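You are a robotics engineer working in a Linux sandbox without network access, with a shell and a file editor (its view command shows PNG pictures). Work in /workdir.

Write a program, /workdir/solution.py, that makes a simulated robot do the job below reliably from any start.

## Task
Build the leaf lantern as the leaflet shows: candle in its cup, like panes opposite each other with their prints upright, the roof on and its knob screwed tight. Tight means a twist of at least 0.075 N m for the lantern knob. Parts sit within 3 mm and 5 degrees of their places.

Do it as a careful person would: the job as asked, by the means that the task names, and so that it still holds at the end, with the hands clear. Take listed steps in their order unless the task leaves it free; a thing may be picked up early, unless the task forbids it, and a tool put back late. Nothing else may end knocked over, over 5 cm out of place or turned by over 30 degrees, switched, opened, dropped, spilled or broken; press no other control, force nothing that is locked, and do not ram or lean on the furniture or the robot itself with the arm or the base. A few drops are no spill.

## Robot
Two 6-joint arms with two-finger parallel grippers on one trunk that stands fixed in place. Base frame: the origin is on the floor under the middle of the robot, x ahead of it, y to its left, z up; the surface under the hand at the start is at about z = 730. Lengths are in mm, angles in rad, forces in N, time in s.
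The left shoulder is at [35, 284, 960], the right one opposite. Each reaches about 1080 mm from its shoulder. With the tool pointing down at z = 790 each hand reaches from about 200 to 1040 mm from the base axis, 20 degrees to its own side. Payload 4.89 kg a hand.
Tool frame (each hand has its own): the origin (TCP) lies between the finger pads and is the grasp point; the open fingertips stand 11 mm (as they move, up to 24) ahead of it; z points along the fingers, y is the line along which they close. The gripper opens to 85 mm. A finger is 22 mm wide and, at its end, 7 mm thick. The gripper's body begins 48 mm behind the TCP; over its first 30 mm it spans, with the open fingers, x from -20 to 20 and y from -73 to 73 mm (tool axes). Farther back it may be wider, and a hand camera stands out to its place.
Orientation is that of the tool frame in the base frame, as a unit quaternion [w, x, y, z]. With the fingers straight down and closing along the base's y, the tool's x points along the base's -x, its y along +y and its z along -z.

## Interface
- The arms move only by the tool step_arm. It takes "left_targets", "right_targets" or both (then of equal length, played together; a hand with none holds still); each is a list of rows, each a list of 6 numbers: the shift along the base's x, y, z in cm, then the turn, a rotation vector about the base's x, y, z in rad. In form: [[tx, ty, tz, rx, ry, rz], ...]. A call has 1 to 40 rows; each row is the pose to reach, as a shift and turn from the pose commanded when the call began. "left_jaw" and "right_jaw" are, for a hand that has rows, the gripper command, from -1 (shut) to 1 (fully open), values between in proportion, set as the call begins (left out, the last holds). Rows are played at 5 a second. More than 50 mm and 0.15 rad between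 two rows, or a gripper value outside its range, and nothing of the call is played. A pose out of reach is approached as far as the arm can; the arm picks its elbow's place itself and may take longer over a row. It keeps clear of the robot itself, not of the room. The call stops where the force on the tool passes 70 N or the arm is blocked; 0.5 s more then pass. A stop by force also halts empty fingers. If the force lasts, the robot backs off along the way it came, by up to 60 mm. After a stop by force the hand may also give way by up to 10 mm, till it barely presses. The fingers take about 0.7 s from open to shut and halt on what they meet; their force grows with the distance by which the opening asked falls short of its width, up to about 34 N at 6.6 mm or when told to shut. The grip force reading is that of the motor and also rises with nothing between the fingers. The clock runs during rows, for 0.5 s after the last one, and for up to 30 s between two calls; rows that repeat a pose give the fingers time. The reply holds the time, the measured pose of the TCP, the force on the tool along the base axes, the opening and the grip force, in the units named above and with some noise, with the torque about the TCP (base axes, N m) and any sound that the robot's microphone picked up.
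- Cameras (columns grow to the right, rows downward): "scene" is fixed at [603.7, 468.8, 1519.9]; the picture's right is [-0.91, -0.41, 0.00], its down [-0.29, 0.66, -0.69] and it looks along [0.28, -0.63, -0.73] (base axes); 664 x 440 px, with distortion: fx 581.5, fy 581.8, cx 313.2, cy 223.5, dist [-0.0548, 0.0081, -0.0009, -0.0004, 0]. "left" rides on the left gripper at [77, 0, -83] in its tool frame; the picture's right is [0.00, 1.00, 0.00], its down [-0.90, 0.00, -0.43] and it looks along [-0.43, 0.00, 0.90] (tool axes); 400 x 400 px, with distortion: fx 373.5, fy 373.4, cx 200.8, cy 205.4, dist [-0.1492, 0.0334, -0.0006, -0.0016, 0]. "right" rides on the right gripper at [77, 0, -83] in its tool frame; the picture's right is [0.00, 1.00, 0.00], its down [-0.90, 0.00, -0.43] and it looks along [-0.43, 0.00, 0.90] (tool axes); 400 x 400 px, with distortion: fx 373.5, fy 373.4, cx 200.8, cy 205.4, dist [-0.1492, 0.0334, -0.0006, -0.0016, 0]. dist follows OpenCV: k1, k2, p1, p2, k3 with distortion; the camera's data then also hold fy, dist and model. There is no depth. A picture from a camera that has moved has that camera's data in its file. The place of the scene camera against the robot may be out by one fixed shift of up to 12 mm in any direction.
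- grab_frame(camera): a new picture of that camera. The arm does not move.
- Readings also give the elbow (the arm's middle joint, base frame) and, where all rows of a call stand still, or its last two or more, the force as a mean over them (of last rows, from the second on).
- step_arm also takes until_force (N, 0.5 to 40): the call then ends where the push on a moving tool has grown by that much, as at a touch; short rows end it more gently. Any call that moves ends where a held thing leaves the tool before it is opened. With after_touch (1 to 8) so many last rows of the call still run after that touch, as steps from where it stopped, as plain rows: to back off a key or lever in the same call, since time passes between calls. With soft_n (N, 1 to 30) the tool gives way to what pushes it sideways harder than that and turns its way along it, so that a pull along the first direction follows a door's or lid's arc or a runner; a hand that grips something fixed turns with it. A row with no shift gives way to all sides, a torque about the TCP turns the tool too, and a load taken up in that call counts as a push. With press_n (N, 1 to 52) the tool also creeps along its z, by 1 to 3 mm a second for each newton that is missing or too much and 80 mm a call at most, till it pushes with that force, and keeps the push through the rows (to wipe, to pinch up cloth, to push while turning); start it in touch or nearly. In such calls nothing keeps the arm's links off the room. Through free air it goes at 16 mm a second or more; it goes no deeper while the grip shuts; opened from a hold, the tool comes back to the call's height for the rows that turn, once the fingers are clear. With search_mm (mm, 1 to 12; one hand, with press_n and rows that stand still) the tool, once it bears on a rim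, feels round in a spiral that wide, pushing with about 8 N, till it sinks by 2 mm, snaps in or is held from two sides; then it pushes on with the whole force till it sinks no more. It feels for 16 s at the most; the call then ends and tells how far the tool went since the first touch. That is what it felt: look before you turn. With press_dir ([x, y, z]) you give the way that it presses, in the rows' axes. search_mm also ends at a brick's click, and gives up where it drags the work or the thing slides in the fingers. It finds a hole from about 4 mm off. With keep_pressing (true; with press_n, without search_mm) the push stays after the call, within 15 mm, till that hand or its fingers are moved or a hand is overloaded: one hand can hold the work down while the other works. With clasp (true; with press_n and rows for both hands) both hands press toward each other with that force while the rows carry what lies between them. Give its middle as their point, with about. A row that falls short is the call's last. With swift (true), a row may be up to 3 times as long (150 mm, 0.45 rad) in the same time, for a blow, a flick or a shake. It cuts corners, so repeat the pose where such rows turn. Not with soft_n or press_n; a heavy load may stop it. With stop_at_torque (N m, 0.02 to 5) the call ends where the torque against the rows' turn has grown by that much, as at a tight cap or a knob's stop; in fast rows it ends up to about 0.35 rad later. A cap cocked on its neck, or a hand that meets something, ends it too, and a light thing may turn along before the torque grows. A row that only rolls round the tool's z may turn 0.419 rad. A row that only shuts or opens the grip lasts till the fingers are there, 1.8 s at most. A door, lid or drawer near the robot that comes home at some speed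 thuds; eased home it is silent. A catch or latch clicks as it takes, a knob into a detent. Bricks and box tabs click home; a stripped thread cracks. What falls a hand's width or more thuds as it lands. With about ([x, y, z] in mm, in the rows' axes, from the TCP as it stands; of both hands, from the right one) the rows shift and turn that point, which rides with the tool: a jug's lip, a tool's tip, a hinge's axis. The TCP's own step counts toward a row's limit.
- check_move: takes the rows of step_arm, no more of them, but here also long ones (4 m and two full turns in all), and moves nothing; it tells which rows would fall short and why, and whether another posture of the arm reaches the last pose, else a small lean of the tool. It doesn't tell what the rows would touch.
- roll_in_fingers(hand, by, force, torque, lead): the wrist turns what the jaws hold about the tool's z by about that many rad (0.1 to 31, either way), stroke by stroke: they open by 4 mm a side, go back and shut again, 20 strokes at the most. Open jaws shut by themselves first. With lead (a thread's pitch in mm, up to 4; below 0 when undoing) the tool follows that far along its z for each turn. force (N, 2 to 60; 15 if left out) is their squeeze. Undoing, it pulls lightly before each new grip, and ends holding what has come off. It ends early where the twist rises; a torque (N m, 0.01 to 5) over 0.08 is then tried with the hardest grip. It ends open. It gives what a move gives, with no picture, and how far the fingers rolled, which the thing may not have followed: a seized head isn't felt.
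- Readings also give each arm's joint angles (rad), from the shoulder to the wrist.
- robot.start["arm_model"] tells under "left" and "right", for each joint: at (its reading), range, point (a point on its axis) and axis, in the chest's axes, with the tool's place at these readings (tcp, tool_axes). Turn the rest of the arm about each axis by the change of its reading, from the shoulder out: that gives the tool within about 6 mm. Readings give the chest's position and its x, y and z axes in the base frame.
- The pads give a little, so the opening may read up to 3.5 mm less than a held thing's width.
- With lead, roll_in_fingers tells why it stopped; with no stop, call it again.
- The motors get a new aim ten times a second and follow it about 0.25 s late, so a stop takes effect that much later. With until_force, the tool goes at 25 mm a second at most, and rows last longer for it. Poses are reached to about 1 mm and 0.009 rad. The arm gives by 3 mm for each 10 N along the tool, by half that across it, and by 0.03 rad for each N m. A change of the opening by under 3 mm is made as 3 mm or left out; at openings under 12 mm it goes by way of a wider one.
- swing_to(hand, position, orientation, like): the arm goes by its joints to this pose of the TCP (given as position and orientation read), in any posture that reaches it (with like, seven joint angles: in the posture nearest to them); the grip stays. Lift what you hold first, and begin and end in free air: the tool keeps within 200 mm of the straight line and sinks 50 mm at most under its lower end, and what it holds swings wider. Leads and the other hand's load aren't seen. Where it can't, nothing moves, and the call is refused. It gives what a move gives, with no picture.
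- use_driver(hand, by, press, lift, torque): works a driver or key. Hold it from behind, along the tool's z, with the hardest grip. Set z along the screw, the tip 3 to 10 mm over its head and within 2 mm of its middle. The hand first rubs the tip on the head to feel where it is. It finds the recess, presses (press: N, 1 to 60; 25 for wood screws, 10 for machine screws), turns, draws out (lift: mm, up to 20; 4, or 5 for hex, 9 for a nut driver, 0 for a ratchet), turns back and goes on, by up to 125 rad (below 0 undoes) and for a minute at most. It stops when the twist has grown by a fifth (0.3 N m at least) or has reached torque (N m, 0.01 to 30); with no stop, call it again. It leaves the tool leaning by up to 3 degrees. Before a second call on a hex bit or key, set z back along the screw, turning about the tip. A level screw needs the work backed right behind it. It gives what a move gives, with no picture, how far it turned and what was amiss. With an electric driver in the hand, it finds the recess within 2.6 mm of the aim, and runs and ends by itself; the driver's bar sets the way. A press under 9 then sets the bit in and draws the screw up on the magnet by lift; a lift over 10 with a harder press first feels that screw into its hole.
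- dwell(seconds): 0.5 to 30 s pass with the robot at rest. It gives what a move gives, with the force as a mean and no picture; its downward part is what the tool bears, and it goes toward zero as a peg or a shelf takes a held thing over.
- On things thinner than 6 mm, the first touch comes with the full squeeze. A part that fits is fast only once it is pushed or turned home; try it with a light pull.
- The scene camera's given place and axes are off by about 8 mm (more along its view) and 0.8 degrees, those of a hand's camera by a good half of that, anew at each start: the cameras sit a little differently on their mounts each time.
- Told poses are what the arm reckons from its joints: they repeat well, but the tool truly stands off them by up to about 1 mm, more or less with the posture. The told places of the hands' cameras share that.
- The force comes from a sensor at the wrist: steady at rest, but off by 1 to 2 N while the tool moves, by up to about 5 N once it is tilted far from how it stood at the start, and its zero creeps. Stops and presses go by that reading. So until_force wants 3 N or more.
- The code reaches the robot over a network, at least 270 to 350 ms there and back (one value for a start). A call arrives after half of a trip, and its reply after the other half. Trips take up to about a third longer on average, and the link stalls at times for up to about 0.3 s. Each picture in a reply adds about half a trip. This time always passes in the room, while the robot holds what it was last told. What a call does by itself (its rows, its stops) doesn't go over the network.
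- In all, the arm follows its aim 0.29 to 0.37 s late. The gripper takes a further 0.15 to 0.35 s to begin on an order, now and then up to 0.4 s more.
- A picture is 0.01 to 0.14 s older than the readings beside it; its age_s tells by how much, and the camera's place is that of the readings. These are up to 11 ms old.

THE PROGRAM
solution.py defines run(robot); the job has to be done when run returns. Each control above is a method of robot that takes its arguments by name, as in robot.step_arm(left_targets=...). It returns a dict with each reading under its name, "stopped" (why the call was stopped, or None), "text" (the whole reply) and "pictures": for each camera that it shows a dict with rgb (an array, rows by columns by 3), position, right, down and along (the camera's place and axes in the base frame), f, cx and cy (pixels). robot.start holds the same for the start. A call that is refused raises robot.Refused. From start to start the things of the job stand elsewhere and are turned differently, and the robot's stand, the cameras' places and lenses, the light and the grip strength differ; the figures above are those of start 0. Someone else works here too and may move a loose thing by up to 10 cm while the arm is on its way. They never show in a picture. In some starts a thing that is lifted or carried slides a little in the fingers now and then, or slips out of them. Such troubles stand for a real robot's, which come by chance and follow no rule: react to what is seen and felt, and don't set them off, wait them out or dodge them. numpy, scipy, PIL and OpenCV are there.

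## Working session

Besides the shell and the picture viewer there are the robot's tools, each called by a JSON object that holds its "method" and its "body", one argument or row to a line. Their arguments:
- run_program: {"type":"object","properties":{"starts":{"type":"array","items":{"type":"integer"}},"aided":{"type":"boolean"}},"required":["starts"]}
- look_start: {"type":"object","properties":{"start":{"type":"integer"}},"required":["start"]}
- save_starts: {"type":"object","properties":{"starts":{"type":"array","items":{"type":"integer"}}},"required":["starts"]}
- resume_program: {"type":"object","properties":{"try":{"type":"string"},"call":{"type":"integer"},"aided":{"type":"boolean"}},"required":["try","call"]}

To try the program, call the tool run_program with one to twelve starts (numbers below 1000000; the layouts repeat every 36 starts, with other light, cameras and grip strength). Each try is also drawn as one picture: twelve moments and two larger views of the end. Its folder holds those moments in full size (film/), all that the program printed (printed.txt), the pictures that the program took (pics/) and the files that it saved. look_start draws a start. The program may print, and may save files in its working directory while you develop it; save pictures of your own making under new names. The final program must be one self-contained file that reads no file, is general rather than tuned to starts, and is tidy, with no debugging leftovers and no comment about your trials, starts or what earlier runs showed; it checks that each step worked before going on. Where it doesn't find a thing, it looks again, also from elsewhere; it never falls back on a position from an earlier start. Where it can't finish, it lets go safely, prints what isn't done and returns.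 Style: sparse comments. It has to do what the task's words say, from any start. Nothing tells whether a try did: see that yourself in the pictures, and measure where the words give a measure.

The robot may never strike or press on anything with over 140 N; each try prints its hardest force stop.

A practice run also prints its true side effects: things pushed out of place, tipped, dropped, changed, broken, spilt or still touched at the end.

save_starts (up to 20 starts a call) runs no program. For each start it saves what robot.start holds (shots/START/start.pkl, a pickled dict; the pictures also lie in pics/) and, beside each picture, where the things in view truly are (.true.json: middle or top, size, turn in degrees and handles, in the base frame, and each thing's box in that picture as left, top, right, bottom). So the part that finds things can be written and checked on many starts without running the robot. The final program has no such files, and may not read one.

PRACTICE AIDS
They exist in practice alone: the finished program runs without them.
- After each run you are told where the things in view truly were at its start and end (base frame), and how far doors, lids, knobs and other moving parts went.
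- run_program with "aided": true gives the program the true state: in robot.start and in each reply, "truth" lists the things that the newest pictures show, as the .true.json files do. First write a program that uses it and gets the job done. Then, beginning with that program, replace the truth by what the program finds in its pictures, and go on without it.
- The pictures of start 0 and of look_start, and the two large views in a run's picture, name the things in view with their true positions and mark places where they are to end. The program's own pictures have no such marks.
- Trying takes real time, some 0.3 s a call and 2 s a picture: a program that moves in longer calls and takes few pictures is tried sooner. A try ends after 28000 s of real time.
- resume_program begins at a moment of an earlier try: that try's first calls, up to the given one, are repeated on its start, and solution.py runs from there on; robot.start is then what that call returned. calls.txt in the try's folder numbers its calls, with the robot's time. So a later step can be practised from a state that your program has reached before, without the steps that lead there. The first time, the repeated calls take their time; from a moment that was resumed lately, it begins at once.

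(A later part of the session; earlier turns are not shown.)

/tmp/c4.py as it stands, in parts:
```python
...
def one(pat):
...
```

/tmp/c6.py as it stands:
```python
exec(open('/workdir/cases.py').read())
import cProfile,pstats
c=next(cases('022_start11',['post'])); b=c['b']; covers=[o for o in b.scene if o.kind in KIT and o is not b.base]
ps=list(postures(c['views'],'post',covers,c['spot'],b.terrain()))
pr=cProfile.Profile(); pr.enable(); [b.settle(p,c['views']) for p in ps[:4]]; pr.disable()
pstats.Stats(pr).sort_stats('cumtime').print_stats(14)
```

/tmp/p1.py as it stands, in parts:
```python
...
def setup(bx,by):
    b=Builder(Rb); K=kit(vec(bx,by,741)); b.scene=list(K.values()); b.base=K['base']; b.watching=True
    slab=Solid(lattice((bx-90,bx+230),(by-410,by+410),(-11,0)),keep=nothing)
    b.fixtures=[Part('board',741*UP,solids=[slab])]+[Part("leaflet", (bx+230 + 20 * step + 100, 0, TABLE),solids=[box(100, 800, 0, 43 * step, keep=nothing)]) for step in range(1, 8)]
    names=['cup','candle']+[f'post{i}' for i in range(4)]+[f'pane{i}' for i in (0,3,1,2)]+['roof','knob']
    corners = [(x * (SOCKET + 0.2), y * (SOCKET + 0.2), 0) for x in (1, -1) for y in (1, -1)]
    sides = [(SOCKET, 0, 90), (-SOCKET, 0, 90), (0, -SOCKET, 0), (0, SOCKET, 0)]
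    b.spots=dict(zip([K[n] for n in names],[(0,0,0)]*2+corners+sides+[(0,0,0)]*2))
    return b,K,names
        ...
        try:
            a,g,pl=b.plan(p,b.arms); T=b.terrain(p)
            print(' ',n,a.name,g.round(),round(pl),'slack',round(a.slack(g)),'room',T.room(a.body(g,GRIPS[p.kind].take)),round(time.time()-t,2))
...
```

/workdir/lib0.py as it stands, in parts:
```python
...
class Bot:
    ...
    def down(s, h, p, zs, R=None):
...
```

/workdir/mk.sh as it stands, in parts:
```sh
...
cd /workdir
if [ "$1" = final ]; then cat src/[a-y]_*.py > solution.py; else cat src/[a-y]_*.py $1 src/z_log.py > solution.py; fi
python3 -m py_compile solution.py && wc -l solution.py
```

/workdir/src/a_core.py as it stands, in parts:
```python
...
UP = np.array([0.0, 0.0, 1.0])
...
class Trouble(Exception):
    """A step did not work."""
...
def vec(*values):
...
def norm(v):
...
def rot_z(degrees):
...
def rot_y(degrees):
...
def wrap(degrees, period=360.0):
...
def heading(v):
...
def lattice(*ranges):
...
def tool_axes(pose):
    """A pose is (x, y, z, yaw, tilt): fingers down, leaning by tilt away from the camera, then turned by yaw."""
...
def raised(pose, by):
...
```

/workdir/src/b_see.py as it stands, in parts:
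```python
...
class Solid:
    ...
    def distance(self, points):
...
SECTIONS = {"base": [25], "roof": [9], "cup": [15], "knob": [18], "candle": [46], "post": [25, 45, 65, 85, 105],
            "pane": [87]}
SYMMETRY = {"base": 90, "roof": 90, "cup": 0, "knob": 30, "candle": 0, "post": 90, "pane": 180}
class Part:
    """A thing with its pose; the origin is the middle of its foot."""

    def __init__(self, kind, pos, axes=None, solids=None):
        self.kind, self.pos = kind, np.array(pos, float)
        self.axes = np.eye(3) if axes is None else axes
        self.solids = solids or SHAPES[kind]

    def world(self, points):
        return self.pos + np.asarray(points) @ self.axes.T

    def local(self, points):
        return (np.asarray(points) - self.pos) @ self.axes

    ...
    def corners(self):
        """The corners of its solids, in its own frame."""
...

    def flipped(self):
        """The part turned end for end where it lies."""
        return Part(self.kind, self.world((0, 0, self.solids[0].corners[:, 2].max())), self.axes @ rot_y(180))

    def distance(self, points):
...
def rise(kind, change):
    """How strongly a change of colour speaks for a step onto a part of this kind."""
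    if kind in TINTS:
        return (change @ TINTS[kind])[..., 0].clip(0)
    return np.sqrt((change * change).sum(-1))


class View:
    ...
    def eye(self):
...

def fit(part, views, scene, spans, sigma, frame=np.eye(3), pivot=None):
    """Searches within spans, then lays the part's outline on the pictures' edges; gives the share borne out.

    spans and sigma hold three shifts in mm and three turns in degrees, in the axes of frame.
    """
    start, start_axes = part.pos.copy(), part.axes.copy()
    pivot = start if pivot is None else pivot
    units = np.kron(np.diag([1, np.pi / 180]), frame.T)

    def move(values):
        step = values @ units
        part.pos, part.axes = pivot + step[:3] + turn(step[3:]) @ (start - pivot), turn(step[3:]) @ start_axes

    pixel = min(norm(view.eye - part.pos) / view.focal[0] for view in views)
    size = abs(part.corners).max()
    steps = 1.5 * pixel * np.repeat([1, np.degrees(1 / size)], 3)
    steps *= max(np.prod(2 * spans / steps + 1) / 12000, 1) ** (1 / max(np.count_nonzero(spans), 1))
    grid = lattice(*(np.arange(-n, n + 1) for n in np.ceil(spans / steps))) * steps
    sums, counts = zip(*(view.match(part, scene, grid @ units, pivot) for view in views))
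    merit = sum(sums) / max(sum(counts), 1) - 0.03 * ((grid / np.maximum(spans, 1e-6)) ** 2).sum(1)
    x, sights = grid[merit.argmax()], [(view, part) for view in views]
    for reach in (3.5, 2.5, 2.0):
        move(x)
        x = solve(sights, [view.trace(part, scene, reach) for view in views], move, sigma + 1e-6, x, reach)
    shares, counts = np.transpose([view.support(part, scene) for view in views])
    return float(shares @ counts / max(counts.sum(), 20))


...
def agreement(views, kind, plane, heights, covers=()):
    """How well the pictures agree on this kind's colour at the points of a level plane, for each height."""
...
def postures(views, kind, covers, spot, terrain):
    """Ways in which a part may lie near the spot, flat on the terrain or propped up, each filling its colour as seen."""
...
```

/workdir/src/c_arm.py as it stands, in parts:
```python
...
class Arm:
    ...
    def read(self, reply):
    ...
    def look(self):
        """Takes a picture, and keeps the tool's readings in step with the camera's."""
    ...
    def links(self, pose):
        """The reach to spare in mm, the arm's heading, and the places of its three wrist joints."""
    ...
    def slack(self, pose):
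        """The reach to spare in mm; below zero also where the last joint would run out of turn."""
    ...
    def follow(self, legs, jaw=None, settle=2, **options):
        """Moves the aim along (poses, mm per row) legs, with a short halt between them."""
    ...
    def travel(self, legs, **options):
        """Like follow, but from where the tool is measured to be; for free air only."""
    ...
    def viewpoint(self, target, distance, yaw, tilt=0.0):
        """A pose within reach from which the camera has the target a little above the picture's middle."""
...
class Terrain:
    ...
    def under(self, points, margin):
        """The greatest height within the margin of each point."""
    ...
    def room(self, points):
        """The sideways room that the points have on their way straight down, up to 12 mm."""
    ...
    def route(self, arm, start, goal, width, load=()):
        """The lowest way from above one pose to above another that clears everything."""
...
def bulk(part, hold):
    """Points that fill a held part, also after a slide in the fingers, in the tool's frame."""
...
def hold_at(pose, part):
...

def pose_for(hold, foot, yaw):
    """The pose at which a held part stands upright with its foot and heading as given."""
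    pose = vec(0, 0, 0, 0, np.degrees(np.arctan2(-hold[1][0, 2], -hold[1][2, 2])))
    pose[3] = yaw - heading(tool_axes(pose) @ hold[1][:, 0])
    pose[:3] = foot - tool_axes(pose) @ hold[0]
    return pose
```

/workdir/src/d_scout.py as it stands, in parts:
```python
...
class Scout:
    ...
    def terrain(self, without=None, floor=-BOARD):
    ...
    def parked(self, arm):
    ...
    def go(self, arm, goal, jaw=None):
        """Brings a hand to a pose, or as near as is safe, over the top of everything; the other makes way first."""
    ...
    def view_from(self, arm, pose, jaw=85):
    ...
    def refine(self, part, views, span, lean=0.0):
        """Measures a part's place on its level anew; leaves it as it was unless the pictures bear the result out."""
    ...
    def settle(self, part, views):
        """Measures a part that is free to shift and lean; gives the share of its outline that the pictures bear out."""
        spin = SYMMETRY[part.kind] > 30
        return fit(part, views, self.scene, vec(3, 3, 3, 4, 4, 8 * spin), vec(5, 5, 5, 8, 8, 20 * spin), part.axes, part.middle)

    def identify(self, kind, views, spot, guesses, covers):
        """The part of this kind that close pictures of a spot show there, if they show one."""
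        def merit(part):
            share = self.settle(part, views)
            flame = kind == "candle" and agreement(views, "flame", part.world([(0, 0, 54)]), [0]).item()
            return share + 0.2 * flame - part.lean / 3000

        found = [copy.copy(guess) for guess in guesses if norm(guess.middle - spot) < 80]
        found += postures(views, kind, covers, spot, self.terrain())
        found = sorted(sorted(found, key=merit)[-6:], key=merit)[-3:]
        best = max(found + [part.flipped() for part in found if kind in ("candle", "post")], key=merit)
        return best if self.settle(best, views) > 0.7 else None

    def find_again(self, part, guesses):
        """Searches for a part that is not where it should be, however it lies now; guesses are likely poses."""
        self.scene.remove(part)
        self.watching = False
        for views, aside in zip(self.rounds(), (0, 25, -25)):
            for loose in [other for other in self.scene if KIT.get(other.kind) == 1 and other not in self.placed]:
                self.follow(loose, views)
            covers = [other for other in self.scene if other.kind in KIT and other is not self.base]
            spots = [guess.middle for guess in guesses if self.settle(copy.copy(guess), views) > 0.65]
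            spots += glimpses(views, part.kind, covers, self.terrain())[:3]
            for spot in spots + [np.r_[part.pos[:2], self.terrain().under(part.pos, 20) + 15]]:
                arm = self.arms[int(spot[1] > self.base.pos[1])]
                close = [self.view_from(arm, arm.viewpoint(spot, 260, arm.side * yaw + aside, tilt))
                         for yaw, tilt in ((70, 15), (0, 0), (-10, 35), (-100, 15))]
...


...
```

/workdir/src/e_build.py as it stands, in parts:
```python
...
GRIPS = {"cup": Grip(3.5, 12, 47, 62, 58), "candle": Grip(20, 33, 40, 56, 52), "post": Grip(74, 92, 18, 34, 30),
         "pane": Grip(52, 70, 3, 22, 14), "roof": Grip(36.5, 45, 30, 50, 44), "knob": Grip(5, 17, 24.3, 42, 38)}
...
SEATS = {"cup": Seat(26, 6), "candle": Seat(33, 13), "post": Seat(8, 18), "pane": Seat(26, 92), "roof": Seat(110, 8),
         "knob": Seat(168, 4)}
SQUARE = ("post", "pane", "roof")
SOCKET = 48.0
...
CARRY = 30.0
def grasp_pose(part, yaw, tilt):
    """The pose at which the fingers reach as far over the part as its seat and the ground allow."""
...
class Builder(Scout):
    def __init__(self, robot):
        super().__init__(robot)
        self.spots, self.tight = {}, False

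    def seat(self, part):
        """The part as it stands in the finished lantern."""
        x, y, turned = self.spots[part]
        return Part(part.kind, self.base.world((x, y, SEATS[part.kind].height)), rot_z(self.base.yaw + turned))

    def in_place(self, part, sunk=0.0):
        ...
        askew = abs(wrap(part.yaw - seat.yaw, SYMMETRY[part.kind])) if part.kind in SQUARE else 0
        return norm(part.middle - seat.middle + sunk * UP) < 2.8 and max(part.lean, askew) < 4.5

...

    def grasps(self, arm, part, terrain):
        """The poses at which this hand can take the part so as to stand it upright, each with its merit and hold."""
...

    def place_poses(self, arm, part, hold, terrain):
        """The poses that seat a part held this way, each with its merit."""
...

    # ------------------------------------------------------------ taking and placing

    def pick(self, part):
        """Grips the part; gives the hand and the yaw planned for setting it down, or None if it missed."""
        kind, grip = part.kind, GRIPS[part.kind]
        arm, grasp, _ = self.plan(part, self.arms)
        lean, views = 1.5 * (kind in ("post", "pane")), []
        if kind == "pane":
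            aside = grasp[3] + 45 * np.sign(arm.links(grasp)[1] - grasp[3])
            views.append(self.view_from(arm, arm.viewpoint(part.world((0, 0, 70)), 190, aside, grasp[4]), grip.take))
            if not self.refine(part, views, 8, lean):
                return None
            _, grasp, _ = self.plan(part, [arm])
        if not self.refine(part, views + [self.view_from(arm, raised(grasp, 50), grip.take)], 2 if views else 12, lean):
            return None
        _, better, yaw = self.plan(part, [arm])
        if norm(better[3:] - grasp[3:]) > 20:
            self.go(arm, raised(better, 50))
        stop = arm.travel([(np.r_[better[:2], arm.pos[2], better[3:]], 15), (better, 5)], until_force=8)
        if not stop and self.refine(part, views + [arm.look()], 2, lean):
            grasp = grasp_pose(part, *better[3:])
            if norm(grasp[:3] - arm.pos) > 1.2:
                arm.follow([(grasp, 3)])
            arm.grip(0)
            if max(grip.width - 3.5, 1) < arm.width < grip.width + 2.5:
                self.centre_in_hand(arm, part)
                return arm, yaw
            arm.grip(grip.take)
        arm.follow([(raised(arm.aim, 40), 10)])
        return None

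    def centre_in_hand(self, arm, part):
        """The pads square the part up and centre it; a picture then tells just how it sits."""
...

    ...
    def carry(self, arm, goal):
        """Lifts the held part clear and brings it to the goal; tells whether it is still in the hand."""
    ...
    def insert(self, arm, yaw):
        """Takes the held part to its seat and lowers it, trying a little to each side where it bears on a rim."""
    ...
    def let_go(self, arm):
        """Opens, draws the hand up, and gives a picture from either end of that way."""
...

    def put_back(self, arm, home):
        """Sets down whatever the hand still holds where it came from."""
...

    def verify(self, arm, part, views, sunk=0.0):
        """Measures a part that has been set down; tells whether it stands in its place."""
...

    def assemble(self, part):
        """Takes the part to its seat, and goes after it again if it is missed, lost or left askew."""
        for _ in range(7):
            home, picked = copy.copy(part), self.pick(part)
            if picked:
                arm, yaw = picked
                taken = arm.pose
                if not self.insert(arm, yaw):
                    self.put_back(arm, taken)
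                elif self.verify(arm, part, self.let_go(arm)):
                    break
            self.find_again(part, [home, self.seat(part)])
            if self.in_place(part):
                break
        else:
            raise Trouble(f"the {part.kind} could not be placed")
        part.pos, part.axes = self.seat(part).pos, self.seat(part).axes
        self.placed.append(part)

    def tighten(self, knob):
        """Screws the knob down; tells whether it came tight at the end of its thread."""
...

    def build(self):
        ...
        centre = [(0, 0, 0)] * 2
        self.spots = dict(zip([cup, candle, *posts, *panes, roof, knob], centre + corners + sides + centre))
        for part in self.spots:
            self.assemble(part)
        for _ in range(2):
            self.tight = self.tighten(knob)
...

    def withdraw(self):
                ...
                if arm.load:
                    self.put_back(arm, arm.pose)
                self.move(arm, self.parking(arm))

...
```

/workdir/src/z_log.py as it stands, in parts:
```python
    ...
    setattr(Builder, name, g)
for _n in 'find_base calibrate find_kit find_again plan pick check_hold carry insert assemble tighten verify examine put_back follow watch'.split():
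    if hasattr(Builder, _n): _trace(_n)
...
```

```bash
cd /workdir && python3 - <<'E'
s=open('src/b_see.py').read()
s=s.replace("return np.sqrt((change * change).sum(-1))","return np.sqrt(np.einsum(\"...i,...i\", change, change))")
s=s.replace('''    steps *= max(np.prod(2 * spans / steps + 1) / 12000, 1) ** (1 / max(np.count_nonzero(spans), 1))
''','''    while np.prod(2 * np.ceil(spans / steps) + 1) > trials:
        steps *= 1.05
''')
s=s.replace("frame=np.eye(3), pivot=None):","frame=np.eye(3), pivot=None, trials=16000):")
open('src/b_see.py','w').write(s)
s=open('src/d_scout.py').read()
s=s.replace('''        spin = SYMMETRY[part.kind] > 30
        return fit(part, views, self.scene, vec(3, 3, 3, 4, 4, 8 * spin), vec(5, 5, 5, 8, 8, 20 * spin), part.axes, part.middle)
''','''        spin = SYMMETRY[part.kind] > 30
        spans, sigma = vec(3, 3, 3, 4, 4, 8 * spin), vec(5, 5, 5, 8, 8, 20 * spin)
        return fit(part, views, self.scene, spans, sigma, part.axes, part.middle, 4000)
''')
open('src/d_scout.py','w').write(s)
E
python3 /tmp/c6.py | grep settle; sed -i 's/Pool(3)/Pool(2)/' /tmp/c4.py; OMP_NUM_THREADS=1 timeout 550 python3 /tmp/c4.py 022 > /tmp/c4.out 2>&1; sort /tmp/c4.out
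```

```text
        4    0.000    0.000    0.490    0.123 /workdir/src/d_scout.py:182(settle)
022_0:109 candle spot off 17 tilt 0 -> (array([ 1.1,  0.6, -0.2]), 1, 87, 0.95, [0.92, 0.0]) 6
022_0:118 candle spot off 216 tilt 0 -> (array([ 220.6, -105. ,  192.2]), 91, -169, 0.65, [0.0, 0.0]) 5
022_0:127 candle spot off 335 tilt 0 -> None 5
022_0:149 candle spot off 17 tilt 0 -> (array([ 1.1,  0.5, -0.3]), 1, 84, 0.96, [0.92, 0.0]) 6
022_0:158 candle spot off 216 tilt 0 -> None 6
022_0:167 candle spot off 86 tilt 0 -> None 5
022_0:185 candle spot off 17 tilt 0 -> (array([ 1. ,  0.5, -0.1]), 1, 76, 0.96, [0.91, 0.0]) 6
022_0:206 candle spot off 17 tilt 0 -> (array([ 1.2,  0.5, -0.2]), 1, 109, 0.95, [0.92, 0.0]) 6
022_0:240 candle spot off 11 tilt 59 -> (array([ 0.5,  0.4, -0.1]), 59, -19, 0.99, [0.49, 0.0]) 6
022_0:283 post spot off 1 tilt 0 -> (array([ 0.9,  0.6, -0.8]), 0, -120, 0.84, False) 5
022_0:312 post spot off 46 tilt 90 -> (array([ 1.4, -0.3, -0.6]), 89, 90, 0.82, False) 5
022_0:321 post spot off 290 tilt 90 -> (array([  1.2, 278. , -23.3]), 83, 175, 0.68, False) 4
022_0:330 post spot off 96 tilt 90 -> (array([ 1.2, -0.2, -0.8]), 89, 90, 0.84, False) 4
022_0:62 cup spot off 1 tilt 0 -> (array([ 0.5,  0.1, -0.4]), 2, 21, 0.97, False) 4
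022_11:110 candle spot off 2 tilt 0 -> (array([-1.3,  0.5,  0.2]), 1, 32, 0.96, [0.91, 0.01]) 6
022_11:139 post spot off 53 tilt 90 -> (array([-0.9, -2.9, -0.2]), 90, 90, 0.72, False) 4
022_11:168 post spot off 53 tilt 90 -> (array([ 2.4, -0.6,  1.1]), 89, 87, 0.73, False) 5
022_11:66 cup spot off 2 tilt 0 -> (array([-0.8, -0.1, -0.8]), 1, 41, 0.99, False) 4
022_13:125 post spot off 10 tilt 0 -> (array([-0.3,  0.6,  0.1]), 0, 27, 0.91, False) 5
022_13:170 post spot off 28 tilt 0 -> (array([0.4, 1.2, 0.1]), 0, 42, 0.93, False) 5
022_13:289 pane spot off 240 tilt 0 -> None 3
022_13:298 pane spot off 1 tilt 0 -> (array([-1.3,  0.5,  0.2]), 1, 91, 1.0, False) 3
022_13:346 roof spot off 26 tilt 125 -> (array([0.3, 0.6, 0.6]), 125, -3, 0.93, False) 7
022_13:68 cup spot off 1 tilt 0 -> (array([ 0.1,  0.6, -0. ]), 1, 108, 0.95, False) 3
022_13:96 candle spot off 17 tilt 90 -> (array([-0.4,  0.8,  0.1]), 91, 79, 0.95, [0.45, 0.03]) 5
022_2:101 candle spot off 2 tilt 0 -> (array([-0.2,  1.1,  0.1]), 0, 107, 0.93, [0.91, 0.01]) 5
022_2:146 post spot off 28 tilt 0 -> (array([-0.8,  0.5, -0.5]), 0, 21, 0.85, False) 5
022_2:191 post spot off 1 tilt 0 -> (array([-0.7,  0.5, -0.5]), 0, 75, 0.86, False) 5
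022_2:296 pane spot off 1 tilt 0 -> (array([-0.7, -2.3, -0.1]), 3, 90, 1.0, False) 4
022_2:344 roof spot off 2 tilt 0 -> (array([-0.3,  1. ,  0.3]), 0, -2, 0.87, False) 8
022_2:371 roof spot off 0 tilt 0 -> (array([-0.5,  0.1,  0.3]), 0, 42, 0.87, False) 8
022_2:416 knob spot off 2 tilt 0 -> (array([-1.3,  0.5, -1.1]), 2, -135, 0.87, False) 3
022_2:67 cup spot off 1 tilt 0 -> (array([-1.1,  0.7, -0.4]), 2, 79, 0.93, False) 3
022_4:107 candle spot off 2 tilt 0 -> (array([-0.8, -0.5,  1.1]), 0, 21, 0.96, [0.9, 0.01]) 5
022_4:136 post spot off 45 tilt 90 -> (array([-0.1, -0.2,  0.4]), 89, 100, 0.87, False) 4
022_4:165 post spot off 1 tilt 0 -> (array([-0.5, -0.2,  0.5]), 0, -69, 0.87, False) 5
022_4:62 cup spot off 1 tilt 0 -> (array([-0.6, -0.7,  0.8]), 1, 35, 0.99, False) 4
022_5:109 candle spot off 1 tilt 0 -> (array([ 0.3,  0.4, -0.7]), 0, 110, 0.96, [0.9, 0.01]) 6
022_5:153 post spot off 28 tilt 0 -> (array([ 0.4,  0. , -1.1]), 0, 171, 0.9, False) 5
022_5:198 post spot off 1 tilt 0 -> (array([-0.2, -0.2, -1. ]), 0, 163, 0.9, False) 5
022_5:346 roof spot off 1 tilt 0 -> (array([ 0.2, -0.1, -0. ]), 0, -74, 0.86, False) 7
022_5:376 knob spot off 2 tilt 0 -> (array([ 0.7,  0.2, -1.5]), 1, -138, 0.95, False) 3
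022_5:66 cup spot off 11 tilt 0 -> (array([-0.4, -0.2, -0.7]), 1, 46, 0.98, False) 4
```

```bash
cd /workdir && python3 - <<'E'
s=open('src/d_scout.py').read()
a=s.index("        def merit(part):"); b=s.index("    def find_again(")
s=s[:a]+'''        def merit(part):
            share = self.settle(part, views)
            tone, heights = ("flame", [54]) if kind == "candle" else (kind, SECTIONS[kind])
            colour = agreement(views, tone, part.world([(0, 0, z) for z in heights]), [0]).mean()
            return share + 0.2 * colour - part.lean / 3000

        found = [copy.copy(guess) for guess in guesses if norm(guess.middle - spot) < 80]
        found += postures(views, kind, covers, spot, self.terrain())
        found = sorted(sorted(found, key=merit)[-8:], key=merit)[-3:]
        best = max(found + [part.flipped() for part in found if kind in ("candle", "post")], key=merit)
        return best if merit(best) > 0.75 else None

'''+s[b:]
open('src/d_scout.py','w').write(s)
s=open('src/e_build.py').read()
s=s.replace("sunk * UP) < 2.8 and","sunk * UP) < 4 and")
open('src/e_build.py','w').write(s)
E
cat > /tmp/p2.py <<'E'
exec(open('/tmp/p1.py').read().split("if __name__")[0])
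b,K,names=setup(792,25)
s=b.seat(K['cup']); K['cup'].pos=s.pos
p=K['candle']; p.axes=rot_z(79)@rot_y(90); p.pos=vec(930,43,761)
T=b.terrain(p)
for arm in b.arms:
  for yaw in (79,-101):
    for tilt in (-44,-36,-28,-24,24,28,32,36):
        pose=grasp_pose(p,yaw,tilt); hold=hold_at(pose,p); up=pose_for(hold,p.pos,0)[4]
        if abs(up)<70:
            body=arm.body(pose,56); i=np.argmax(T.under(body,3)-body[:,2])
            pl=list(b.place_poses(arm,p,hold,T))
            print(arm.name,yaw,tilt,'up',round(up),'slack',round(arm.slack(raised(pose,50))),'room',T.room(body),'worst',((body[i]-pose[:3])@tool_axes(pose)).round(),body[i].round(),'places',len(pl),[round(q[3]) for _,q in pl][::3])
E
python3 /tmp/p2.py
```

```text
right 79 -44 up 46 slack -225 room 0 worst [-53.   0. -80.] [956. 177. 792.] places 10 [-60, -15, 30, 75]
right 79 -36 up 54 slack -200 room 0 worst [-53.  -0. -80.] [955. 172. 807.] places 10 [-60, -15, 30, 75]
right 79 -28 up 62 slack -175 room 1 worst [-53.  -0. -80.] [954. 165. 820.] places 10 [-60, -15, 30, 75]
right 79 -24 up 66 slack -162 room 5 worst [-11. -28.  19.] [965.  78. 752.] places 9 [-60, -15, 30]
right -101 24 up -66 slack -162 room 1 worst [ 72.   0. -77.] [956. 177. 816.] places 5 [-120, 150]
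right -101 28 up -62 slack -175 room 0 worst [100. -15. -77.] [947. 207. 795.] places 6 [-120, 135]
right -101 32 up -58 slack -187 room 0 worst [100. -15. -77.] [947. 209. 786.] places 7 [-120, 120, 165]
right -101 36 up -54 slack -200 room 0 worst [100. -15. -77.] [947. 211. 777.] places 7 [-120, 120, 165]
left 79 -44 up 46 slack -2 room 0 worst [-53.   0. -80.] [956. 177. 792.] places 14 [-120, -75, -30, 15, 60]
left 79 -36 up 54 slack -3 room 0 worst [-53.  -0. -80.] [955. 172. 807.] places 14 [-120, -75, -30, 15, 60]
left 79 -28 up 62 slack -5 room 1 worst [-53.  -0. -80.] [954. 165. 820.] places 13 [-120, -75, -30, 15, 60]
left 79 -24 up 66 slack -6 room 5 worst [-11. -28.  19.] [965.  78. 752.] places 13 [-120, -75, -30, 15, 60]
left -101 24 up -66 slack -6 room 1 worst [ 72.   0. -77.] [956. 177. 816.] places 9 [-165, -120, 90]
left -101 28 up -62 slack -5 room 0 worst [100. -15. -77.] [947. 207. 795.] places 9 [-165, -120, 90]
left -101 32 up -58 slack -4 room 0 worst [100. -15. -77.] [947. 209. 786.] places 10 [-165, -120, 90, 135]
left -101 36 up -54 slack -3 room 0 worst [100. -15. -77.] [947. 211. 777.] places 11 [-165, -120, 75, 120]
```

```bash
cd /workdir && python3 - <<'E'
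s=open('src/b_see.py').read()
s=s.replace('''    """A thing with its pose; the origin is the middle of its foot."""

    def __init__(self, kind, pos, axes=None, solids=None):
        self.kind, self.pos = kind, np.array(pos, float)
''','''    """A thing with its pose; the origin is the middle of its foot. spot is its x, y and turn on the base."""

    def __init__(self, kind, pos, axes=None, solids=None):
        self.kind, self.pos, self.spot = kind, np.array(pos, float), None
''')
s=s.replace('''    def flipped(self):
        """The part turned end for end where it lies."""
        return Part(self.kind, self.world((0, 0, self.solids[0].corners[:, 2].max())), self.axes @ rot_y(180))
''','''    def at(self, pos, axes):
        twin = copy.copy(self)
        twin.pos, twin.axes = pos, axes
        return twin

    def flipped(self):
        """The part turned end for end where it lies."""
        return self.at(self.world((0, 0, self.solids[0].corners[:, 2].max())), self.axes @ rot_y(180))
''')
open('src/b_see.py','w').write(s)

s=open('src/c_arm.py').read()
s=s.replace('''def pose_for(hold''','''def held_at(pose, hold):
    axes = tool_axes(pose)
    return pose[:3] + axes @ hold[0], axes @ hold[1]


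def pose_for(hold''')
open('src/c_arm.py','w').write(s)

s=open('src/e_build.py').read()
s=s.replace('''        self.spots, self.tight = {}, False
''','''        self.tight = False
''').replace("x, y, turned = self.spots[part]","x, y, turned = part.spot")
a=s.index("    def grasps(self"); b=s.index("    # ------------------------------------------------------------ taking and placing")
s=s[:a]+'''    def grasps(self, part, arms, terrain):
        """The ways to take the part, best first; a fallen post may be taken by either end."""
        kind, options = part.kind, []
        arms = [arm for arm in arms if arm.side * (part.pos - self.base.pos)[1] > -130]
        ends = [part] + [part.flipped()] * (kind == "post" and part.lean > 45)
        spins = np.arange(0, 360, SYMMETRY[kind] or 15) + 15 * (kind == "knob")
        for arm, end, spin, tilt in itertools.product(arms, ends, spins, range(-44 * (part.lean > 6), 37, 4)):
            closing = end.axes @ rot_z(spin)[:, 1]
            if abs(closing[2]) > 0.5:
                continue
            pose = grasp_pose(end, wrap(heading(closing) - 90), tilt)
            hold, slack, body = hold_at(pose, end), arm.slack(raised(pose, 50)), arm.body(pose, GRIPS[kind].take)
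            room = slack > 8 and end.distance(body).min() > 0 and terrain.room(body)
            if room >= 3:
                upright = pose_for(hold, end.pos, 0)[4]
                strain = abs(upright) / 4 + abs(pose[3] - arm.links(pose)[1]) / 30 + 20 * abs(closing[2])
                merit = min(room, 9) + min(slack, 40) / 10 - strain + (not self.parked(arm))
                options.append((merit, Plan(arm, pose, hold, upright, None, False)))
        return [plan for _, plan in sorted(options, key=lambda option: -option[0])]

    def carriable(self, part, plan, high):
        path = high.route(plan.arm, plan.grasp, plan.place, GRIPS[part.kind].width, bulk(part, plan.hold))
        return min(map(plan.arm.slack, path)) > 6

    def direct(self, part, grasps, terrain, high):
        """A plan that takes the part straight to its seat, if there is one."""
        kind, seat = part.kind, self.seat(part)
        for plan in [plan for plan in grasps if abs(plan.upright) < 67][:60]:
            arm, places = plan.arm, []
            for choice in np.arange(-360, 361, SYMMETRY[kind] if kind in SQUARE else 15):
                pose = pose_for(plan.hold, seat.pos, seat.yaw + choice)
                room = arm.slack(raised(pose, SEATS[kind].depth + 30)) > 8 and terrain.room(arm.body(pose, GRIPS[kind].release))
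                strain = abs(pose[3] - arm.links(pose)[1]) / 60 + abs(pose[3] - plan.grasp[3]) / 45
                places += [(strain - min(room, 8), plan._replace(place=pose, final=True))] * (room >= 1)
            for _, option in sorted(places, key=lambda item: item[0])[:3]:
                if self.carriable(part, option, high):
                    return option
        return None

    def relay(self, part, grasps, terrain, high):
        """A plan that first lays the part on a free spot of the board, from where it can be taken to its seat."""
        spots = self.base.pos + lattice((-30, 20, 70), (-330, -260, -125, 125, 260, 330), [0])
        for plan in sorted(grasps, key=lambda plan: abs(plan.grasp[4]) * (part.lean < 120))[:6]:
            arm, tilt = plan.arm, plan.upright - 90 * np.sign(plan.upright) * (part.lean > 45)
            for spot, yaw in itertools.product(sorted(spots, key=lambda s: norm(s - part.pos)), (0, 90, -90, 140, -140)):
                pose = np.r_[spot, yaw, tilt]
                pose[2] += self.level - part.at(*held_at(pose, plan.hold)).world(part.corners)[:, 2].min()
                laid, option = part.at(*held_at(pose, plan.hold)), plan._replace(place=pose)
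                outline = laid.world(laid.corners)
                if (terrain.lack(outline, 25) < 0.5 and terrain.under(outline, 0).min() > self.level - 1
                        and terrain.room(arm.body(pose, GRIPS[part.kind].take)) >= 3 and self.carriable(part, option, high)
                        and self.direct(laid, self.grasps(laid, self.arms, terrain), terrain, high)):
                    return option
        return None

    def plan(self, part, arms):
        """Chooses the hand, its grasp and the pose for setting the part down."""
        terrain, high = self.terrain(part), self.terrain(part, CARRY)
        grasps = self.grasps(part, arms, terrain)
        plan = self.direct(part, grasps, terrain, high) or (part.kind != "pane" and self.relay(part, grasps, terrain, high))
        if not plan:
            raise Trouble(f"no hand can get at the {part.kind} as it lies")
        part.pos, part.axes = held_at(plan.grasp, plan.hold)
        return plan

'''+s[b:]
s=s.replace('''SQUARE = (''','''# upright is the hand's tilt at which the held part stands upright; final tells whether place is at its seat.
Plan = collections.namedtuple("Plan", "arm grasp hold upright place final")
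SQUARE = (''')
a=s.index("    def pick(self"); b=s.index("    def centre_in_hand(")
s=s[:a]+'''    def pick(self, part):
        """Grips the part; gives the plan for it, or None if the hand missed."""
        kind, grip = part.kind, GRIPS[part.kind]
        arm, grasp, *_ = self.plan(part, self.arms)
        lean, views = 1.5 * (kind in ("post", "pane")), []
        if kind == "pane":
            aside = grasp[3] + 45 * np.sign(arm.links(grasp)[1] - grasp[3])
            views.append(self.view_from(arm, arm.viewpoint(part.world((0, 0, 70)), 190, aside, grasp[4]), grip.take))
            if not self.refine(part, views, 8, lean):
                return None
            grasp = self.plan(part, [arm]).grasp
        if not self.refine(part, views + [self.view_from(arm, raised(grasp, 50), grip.take)], 2 if views else 12, lean):
            return None
        plan = self.plan(part, [arm])
        if norm(plan.grasp[3:] - grasp[3:]) > 20 or norm(plan.grasp[:2] - arm.pos[:2]) > 20:
            self.go(arm, raised(plan.grasp, 50))
        stop = arm.travel([(np.r_[plan.grasp[:2], arm.pos[2], plan.grasp[3:]], 15), (plan.grasp, 5)], until_force=8)
        if not stop and self.refine(part, views + [arm.look()], 2, lean):
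            grasp = grasp_pose(part, *plan.grasp[3:])
            if norm(grasp[:3] - arm.pos) > 1.2:
                arm.follow([(grasp, 3)])
            arm.grip(0)
            if max(grip.width - 3.5, 1) < arm.width < grip.width + 2.5:
                self.centre_in_hand(arm, part)
                return plan
            arm.grip(grip.take)
        arm.follow([(raised(arm.aim, 40), 10)])
        return None

'''+s[b:]
a=s.index("    def put_back(self"); b=s.index("    def verify(")
s=s[:a]+'''    def set_down(self, arm, pose):
        """Lowers whatever the hand still holds at this pose till it bears, and lets go; tells whether it held anything."""
        if arm.width > 1:
            lack = self.terrain(arm.load, CARRY).lack(arm.body(pose, arm.width, bulk(arm.load, arm.hold)), 10)
            self.carry(arm, raised(pose, lack + 12))
        held = arm.width > 1
        if held:
            arm.follow([(np.r_[arm.aim[:2], self.level, arm.aim[3:]], 3)], until_force=4)
            self.let_go(arm)
        arm.load = None
        return held

'''+s[b:]
a=s.index("    def assemble(self"); b=s.index("    def tighten(")
s=s[:a]+'''    def assemble(self, part):
        """Takes the part to its seat, and goes after it again if it is missed, lost or left askew."""
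        for _ in range(8):
            home, plan = copy.copy(part), self.pick(part)
            if plan and not plan.final:
                if self.set_down(plan.arm, plan.place):
                    continue
            elif plan and not self.insert(plan.arm, plan.place[3]):
                self.set_down(plan.arm, plan.grasp)
            elif plan and self.verify(plan.arm, part, self.let_go(plan.arm)):
                break
            self.find_again(part, [home, self.seat(part)])
            if self.in_place(part):
                break
        else:
            raise Trouble(f"the {part.kind} could not be placed")
        part.pos, part.axes = self.seat(part).pos, self.seat(part).axes
        self.placed.append(part)

'''+s[b:]
s=s.replace('''        self.spots = dict(zip([cup, candle, *posts, *panes, roof, knob], centre + corners + sides + centre))
        for part in self.spots:
            self.assemble(part)
''','''        for part, part.spot in zip([cup, candle, *posts, *panes, roof, knob], centre + corners + sides + centre):
            self.assemble(part)
''').replace("for part, part.spot in zip([cup, candle, *posts, *panes, roof, knob], centre + corners + sides + centre):\n","for part, spot in zip([cup, candle, *posts, *panes, roof, knob], centre + corners + sides + centre):\n            part.spot = spot\n")
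s=s.replace("self.put_back(arm, arm.pose)","self.set_down(arm, arm.pose)")
open('src/e_build.py','w').write(s)
s=open('src/z_log.py').read()
s=s.replace("examine put_back","identify set_down")
open('src/z_log.py','w').write(s)
s=open('/tmp/p1.py').read()
s=s.replace("b.spots=dict(zip([K[n] for n in names],[(0,0,0)]*2+corners+sides+[(0,0,0)]*2))","for n,sp in zip(names,[(0,0,0)]*2+corners+sides+[(0,0,0)]*2): K[n].spot=sp").replace("a,g,pl=b.plan(p,b.arms)","a,g,_,_,pl,fin=b.plan(p,b.arms); pl=pl[3]")
open('/tmp/p1.py','w').write(s)
E
cat > /tmp/p3.py <<'E'
exec(open('/tmp/p1.py').read().split("if __name__")[0])
rng=np.random.default_rng(1)
for name,lean,N in (('candle',90,14),('post1',90,14),('knob',105,8),('cup',180,3),('knob',180,3),('cup',90,3)):
    out=[]
    while len(out)<N:
        bx,by=rng.choice([742,792]),rng.choice([-75,25,75]); b,K,names=setup(bx,by)
        for n in names[:names.index(name)]: s=b.seat(K[n]); K[n].pos,K[n].axes=s.pos,s.axes
        p=K[name]; p.axes=rot_z(rng.uniform(0,360))@rot_y(lean); p.pos=vec(bx+rng.uniform(-60,210),by+rng.uniform(-220,130),0)
        T=b.terrain(p); pts=p.world(np.concatenate([p.corners,lattice([0],[0],np.arange(0,p.corners[:,2].max(),5))])); p.pos[2]+=T.lack(pts,0)
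        if p.world(p.corners)[:,2].min()>760 or T.under(p.middle,0)<p.world(p.corners)[:,2].min()-1: continue
        t=time.time(); m=(p.middle-b.base.pos).round(); h=round(heading(p.axes[:,2]))
        try: pl=b.plan(p,b.arms); r=f"{pl.arm.name[0]} {'direct' if pl.final else 'relay '} g{pl.grasp[3:].round()} p{pl.place[3:].round()}"+('' if pl.final else str((pl.place[:2]-b.base.pos[:2]).round()))
        except Trouble: r='NONE grasps %d'%len(b.grasps(p,b.arms,T))
        out.append(1); print(name,bx,by,m,h,r,round(time.time()-t,1),flush=True)
E
timeout 560 python3 /tmp/p3.py
```

```text
candle 742 25 [  9. 102.  20.] -18 NONE grasps 0 0.4
candle 742 -75 [136. -62.  26.] 152 r direct g[152. -44.] p[150.  46.] 0.3
candle 792 25 [174. -26.  20.] 10 r relay  g[10. 24.] p[ 0. 24.][ -30. -330.] 0.4
candle 742 25 [111.  70.  20.] -80 r direct g[-80. -44.] p[-75.  46.] 0.2
candle 742 -75 [138.  27.  20.] -65 r direct g[-65. -28.] p[-60.  62.] 0.2
candle 742 75 [197. -79.  20.] -50 l relay  g[-50.  20.] p[ 0. 20.][ -30. -330.] 0.4
candle 792 -75 [146.  33.  20.] 3 r relay  g[ 3. 12.] p[ 0. 12.][ -30. -330.] 0.5
candle 742 75 [191.  75.  20.] -29 l relay  g[-29.   4.] p[0. 4.][ 70. 330.] 0.4
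candle 742 25 [ 148. -114.   20.] 88 r relay  g[88. -8.] p[ 0. -8.][ -30. -330.] 0.3
candle 792 75 [ 192. -150.   20.] 23 NONE grasps 0 0.2
candle 792 25 [146.  14.  20.] 155 l relay  g[-25.  12.] p[ 0. 12.][ 70. 330.] 1.1
candle 792 -75 [ 131. -206.   20.] -85 NONE grasps 0 0.2
candle 742 25 [ 153. -119.   20.] -58 r relay  g[-58.   0.] p[0. 0.][ -30. -330.] 0.4
candle 742 75 [158.  15.  20.] -81 l relay  g[-81.   0.] p[0. 0.][ 70. 330.] 0.4
post1 792 25 [174. -72.   9.] -30 r relay  g[150. -40.] p[ 90. -40.][ -30. -330.] 0.3
post1 792 -75 [-40. 109.   9.] 141 l direct g[-39.  36.] p[-180.  -54.] 0.2
post1 792 25 [163.  14.   9.] -9 NONE grasps 0 0.2
post1 792 25 [ 27. 161.  27.] 111 NONE grasps 0 0.2
post1 792 75 [-55. 116.   9.] 159 l direct g[-21.  36.] p[ 90. -54.] 0.1
post1 742 -75 [192. -76.   9.] 109 NONE grasps 18 0.8
post1 742 25 [ -80. -134.    9.] 172 r direct g[-8. 36.] p[-90. -54.] 0.1
post1 742 75 [  96. -174.   27.] -96 NONE grasps 0 0.2
post1 742 75 [-40. 172.   9.] 90 l direct g[-90. -40.] p[-90.  50.] 0.2
post1 792 -75 [143.  30.   9.] 67 r direct g[-113.  -32.] p[ 0. 58.] 0.1
post1 742 -75 [  13. -131.   27.] 95 r direct g[ 95. -24.] p[-0. 66.] 0.1
post1 742 25 [ -40. -136.    9.] -113 r direct g[-113.  -44.] p[ 0. 46.] 0.2
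post1 742 -75 [ 46. -48.  26.] 29 NONE grasps 0 0.2
post1 792 75 [-53. -38.  26.] 122 NONE grasps 0 0.3
knob 742 25 [  62. -200.   32.] -45 r direct g[-49. -44.] p[-44.  61.] 0.1
knob 792 75 [ -38. -189.   14.] -136 NONE grasps 0 0.2
knob 792 25 [121.   3.  14.] 33 NONE grasps 0 0.2
knob 742 -75 [157.  88.  14.] -69 NONE grasps 36 0.4
knob 742 75 [ -20. -224.   30.] -111 r direct g[-107.  -44.] p[-46.  61.] 0.1
knob 742 -75 [127. 109.  14.] -13 NONE grasps 11 0.4
knob 742 25 [ -42. -175.   14.] -88 NONE grasps 0 0.2
knob 742 25 [190. -66.  14.] -153 r relay  g[23.  8.] p[ 0. -7.][  70. -330.] 0.3
cup 792 25 [ 48. 111.  10.] 90 r relay  g[-90. -44.] p[ 0. 46.][ -30. -330.] 0.7
cup 792 -75 [ 206. -219.   10.] 50 r relay  g[20. 32.] p[-90. -58.][ -30. -330.] 0.5
cup 742 75 [158.  71.  10.] 46 r relay  g[46. 32.] p[-90. -58.][ -30. -330.] 0.7
knob 792 -75 [  -7. -135.   31.] -134 r relay  g[-59. -44.] p[ 0. 46.][ -30. -330.] 0.4
knob 792 -75 [15. 99. 13.] -80 l relay  g[ 85. -44.] p[ 0. 46.][ 20. 330.] 0.4
knob 792 25 [  75. -207.   31.] -136 r relay  g[-1. 36.] p[140. -54.][  70. -260.] 0.4
cup 792 75 [173.  68.  24.] 19 l relay  g[19. 12.] p[90. 12.][ 70. 260.] 0.4
cup 792 -75 [137.  69.  24.] -12 l relay  g[-12.  16.] p[90. 16.][ 70. 260.] 0.4
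cup 792 25 [169. 119.  24.] -20 NONE grasps 0 0.3
```

```bash
cd /workdir && ls && wc -l src/*.py && cat mk.sh && cat src/a_core.py
```

```text
__pycache__
cases.py
dev.py
ex.py
geo.py
lg.sh
lib0.py
mk.sh
mont.py
old
ov.py
pics
runs
shots
solution.py
src
st.py
start0
summ.py
v
   77 src/a_core.py
  455 src/b_see.py
  221 src/c_arm.py
  226 src/d_scout.py
   13 src/dev_arm.py
   42 src/dev_collect.py
   26 src/dev_drop.py
   13 src/dev_push.py
   49 src/dev_shape.py
    4 src/dev_survey.py
  334 src/e_build.py
   71 src/z_log.py
 1531 total
#!/bin/bash
cd /workdir
if [ "$1" = final ]; then cat src/[a-y]_*.py > solution.py; else cat src/[a-y]_*.py $1 src/z_log.py > solution.py; fi
python3 -m py_compile solution.py && wc -l solution.py
"""Builds the leaf lantern: cup, candle, posts, panes, roof and knob, in the leaflet's order."""
import collections
import contextlib
import copy
import functools
import itertools

import cv2
import numpy as np
from scipy.ndimage import gaussian_filter, gaussian_filter1d, maximum_filter
from scipy.spatial import ConvexHull
from scipy.spatial.transform import Rotation

HANDS = {"right": -1, "left": 1}
UP = np.array([0.0, 0.0, 1.0])
TABLE = 730.0
BOARD = 11.0


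class Trouble(Exception):
    """A step did not work."""


# ---------------------------------------------------------------- geometry

def vec(*values):
    return np.array(values, float)


def norm(v):
    return float(np.linalg.norm(v))


def turn(rotvec):
    return Rotation.from_rotvec(rotvec).as_matrix()


def rot_z(degrees):
    c, s = np.cos(np.radians(degrees)), np.sin(np.radians(degrees))
    return np.array([[c, -s, 0], [s, c, 0], [0, 0, 1]])


def rot_y(degrees):
    c, s = np.cos(np.radians(degrees)), np.sin(np.radians(degrees))
    return np.array([[c, 0, s], [0, 1, 0], [-s, 0, c]])


def wrap(degrees, period=360.0):
    return (degrees + period / 2) % period - period / 2


def heading(v):
    return float(np.degrees(np.arctan2(v[1], v[0])))


def lattice(*ranges):
    return np.array(list(itertools.product(*ranges)), float)


def tool_axes(pose):
    """A pose is (x, y, z, yaw, tilt): fingers down, leaning by tilt away from the camera, then turned by yaw."""
    return rot_z(pose[3]) @ rot_y(-pose[4]) @ np.diag([-1.0, 1.0, -1.0])


def raised(pose, by):
    return pose + vec(0, 0, by, 0, 0)


def tipped(pose, pivot, by):
    new = pose + vec(0, 0, 0, 0, by)
    new[:3] = pivot + tool_axes(new) @ tool_axes(pose).T @ (pose[:3] - pivot)
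    return new


def fingertip(width):
    """How far the fingertips stand ahead of the TCP at this opening."""
    return np.sqrt(57.0 ** 2 - (width / 2 - 5.7) ** 2) - 33.0
```

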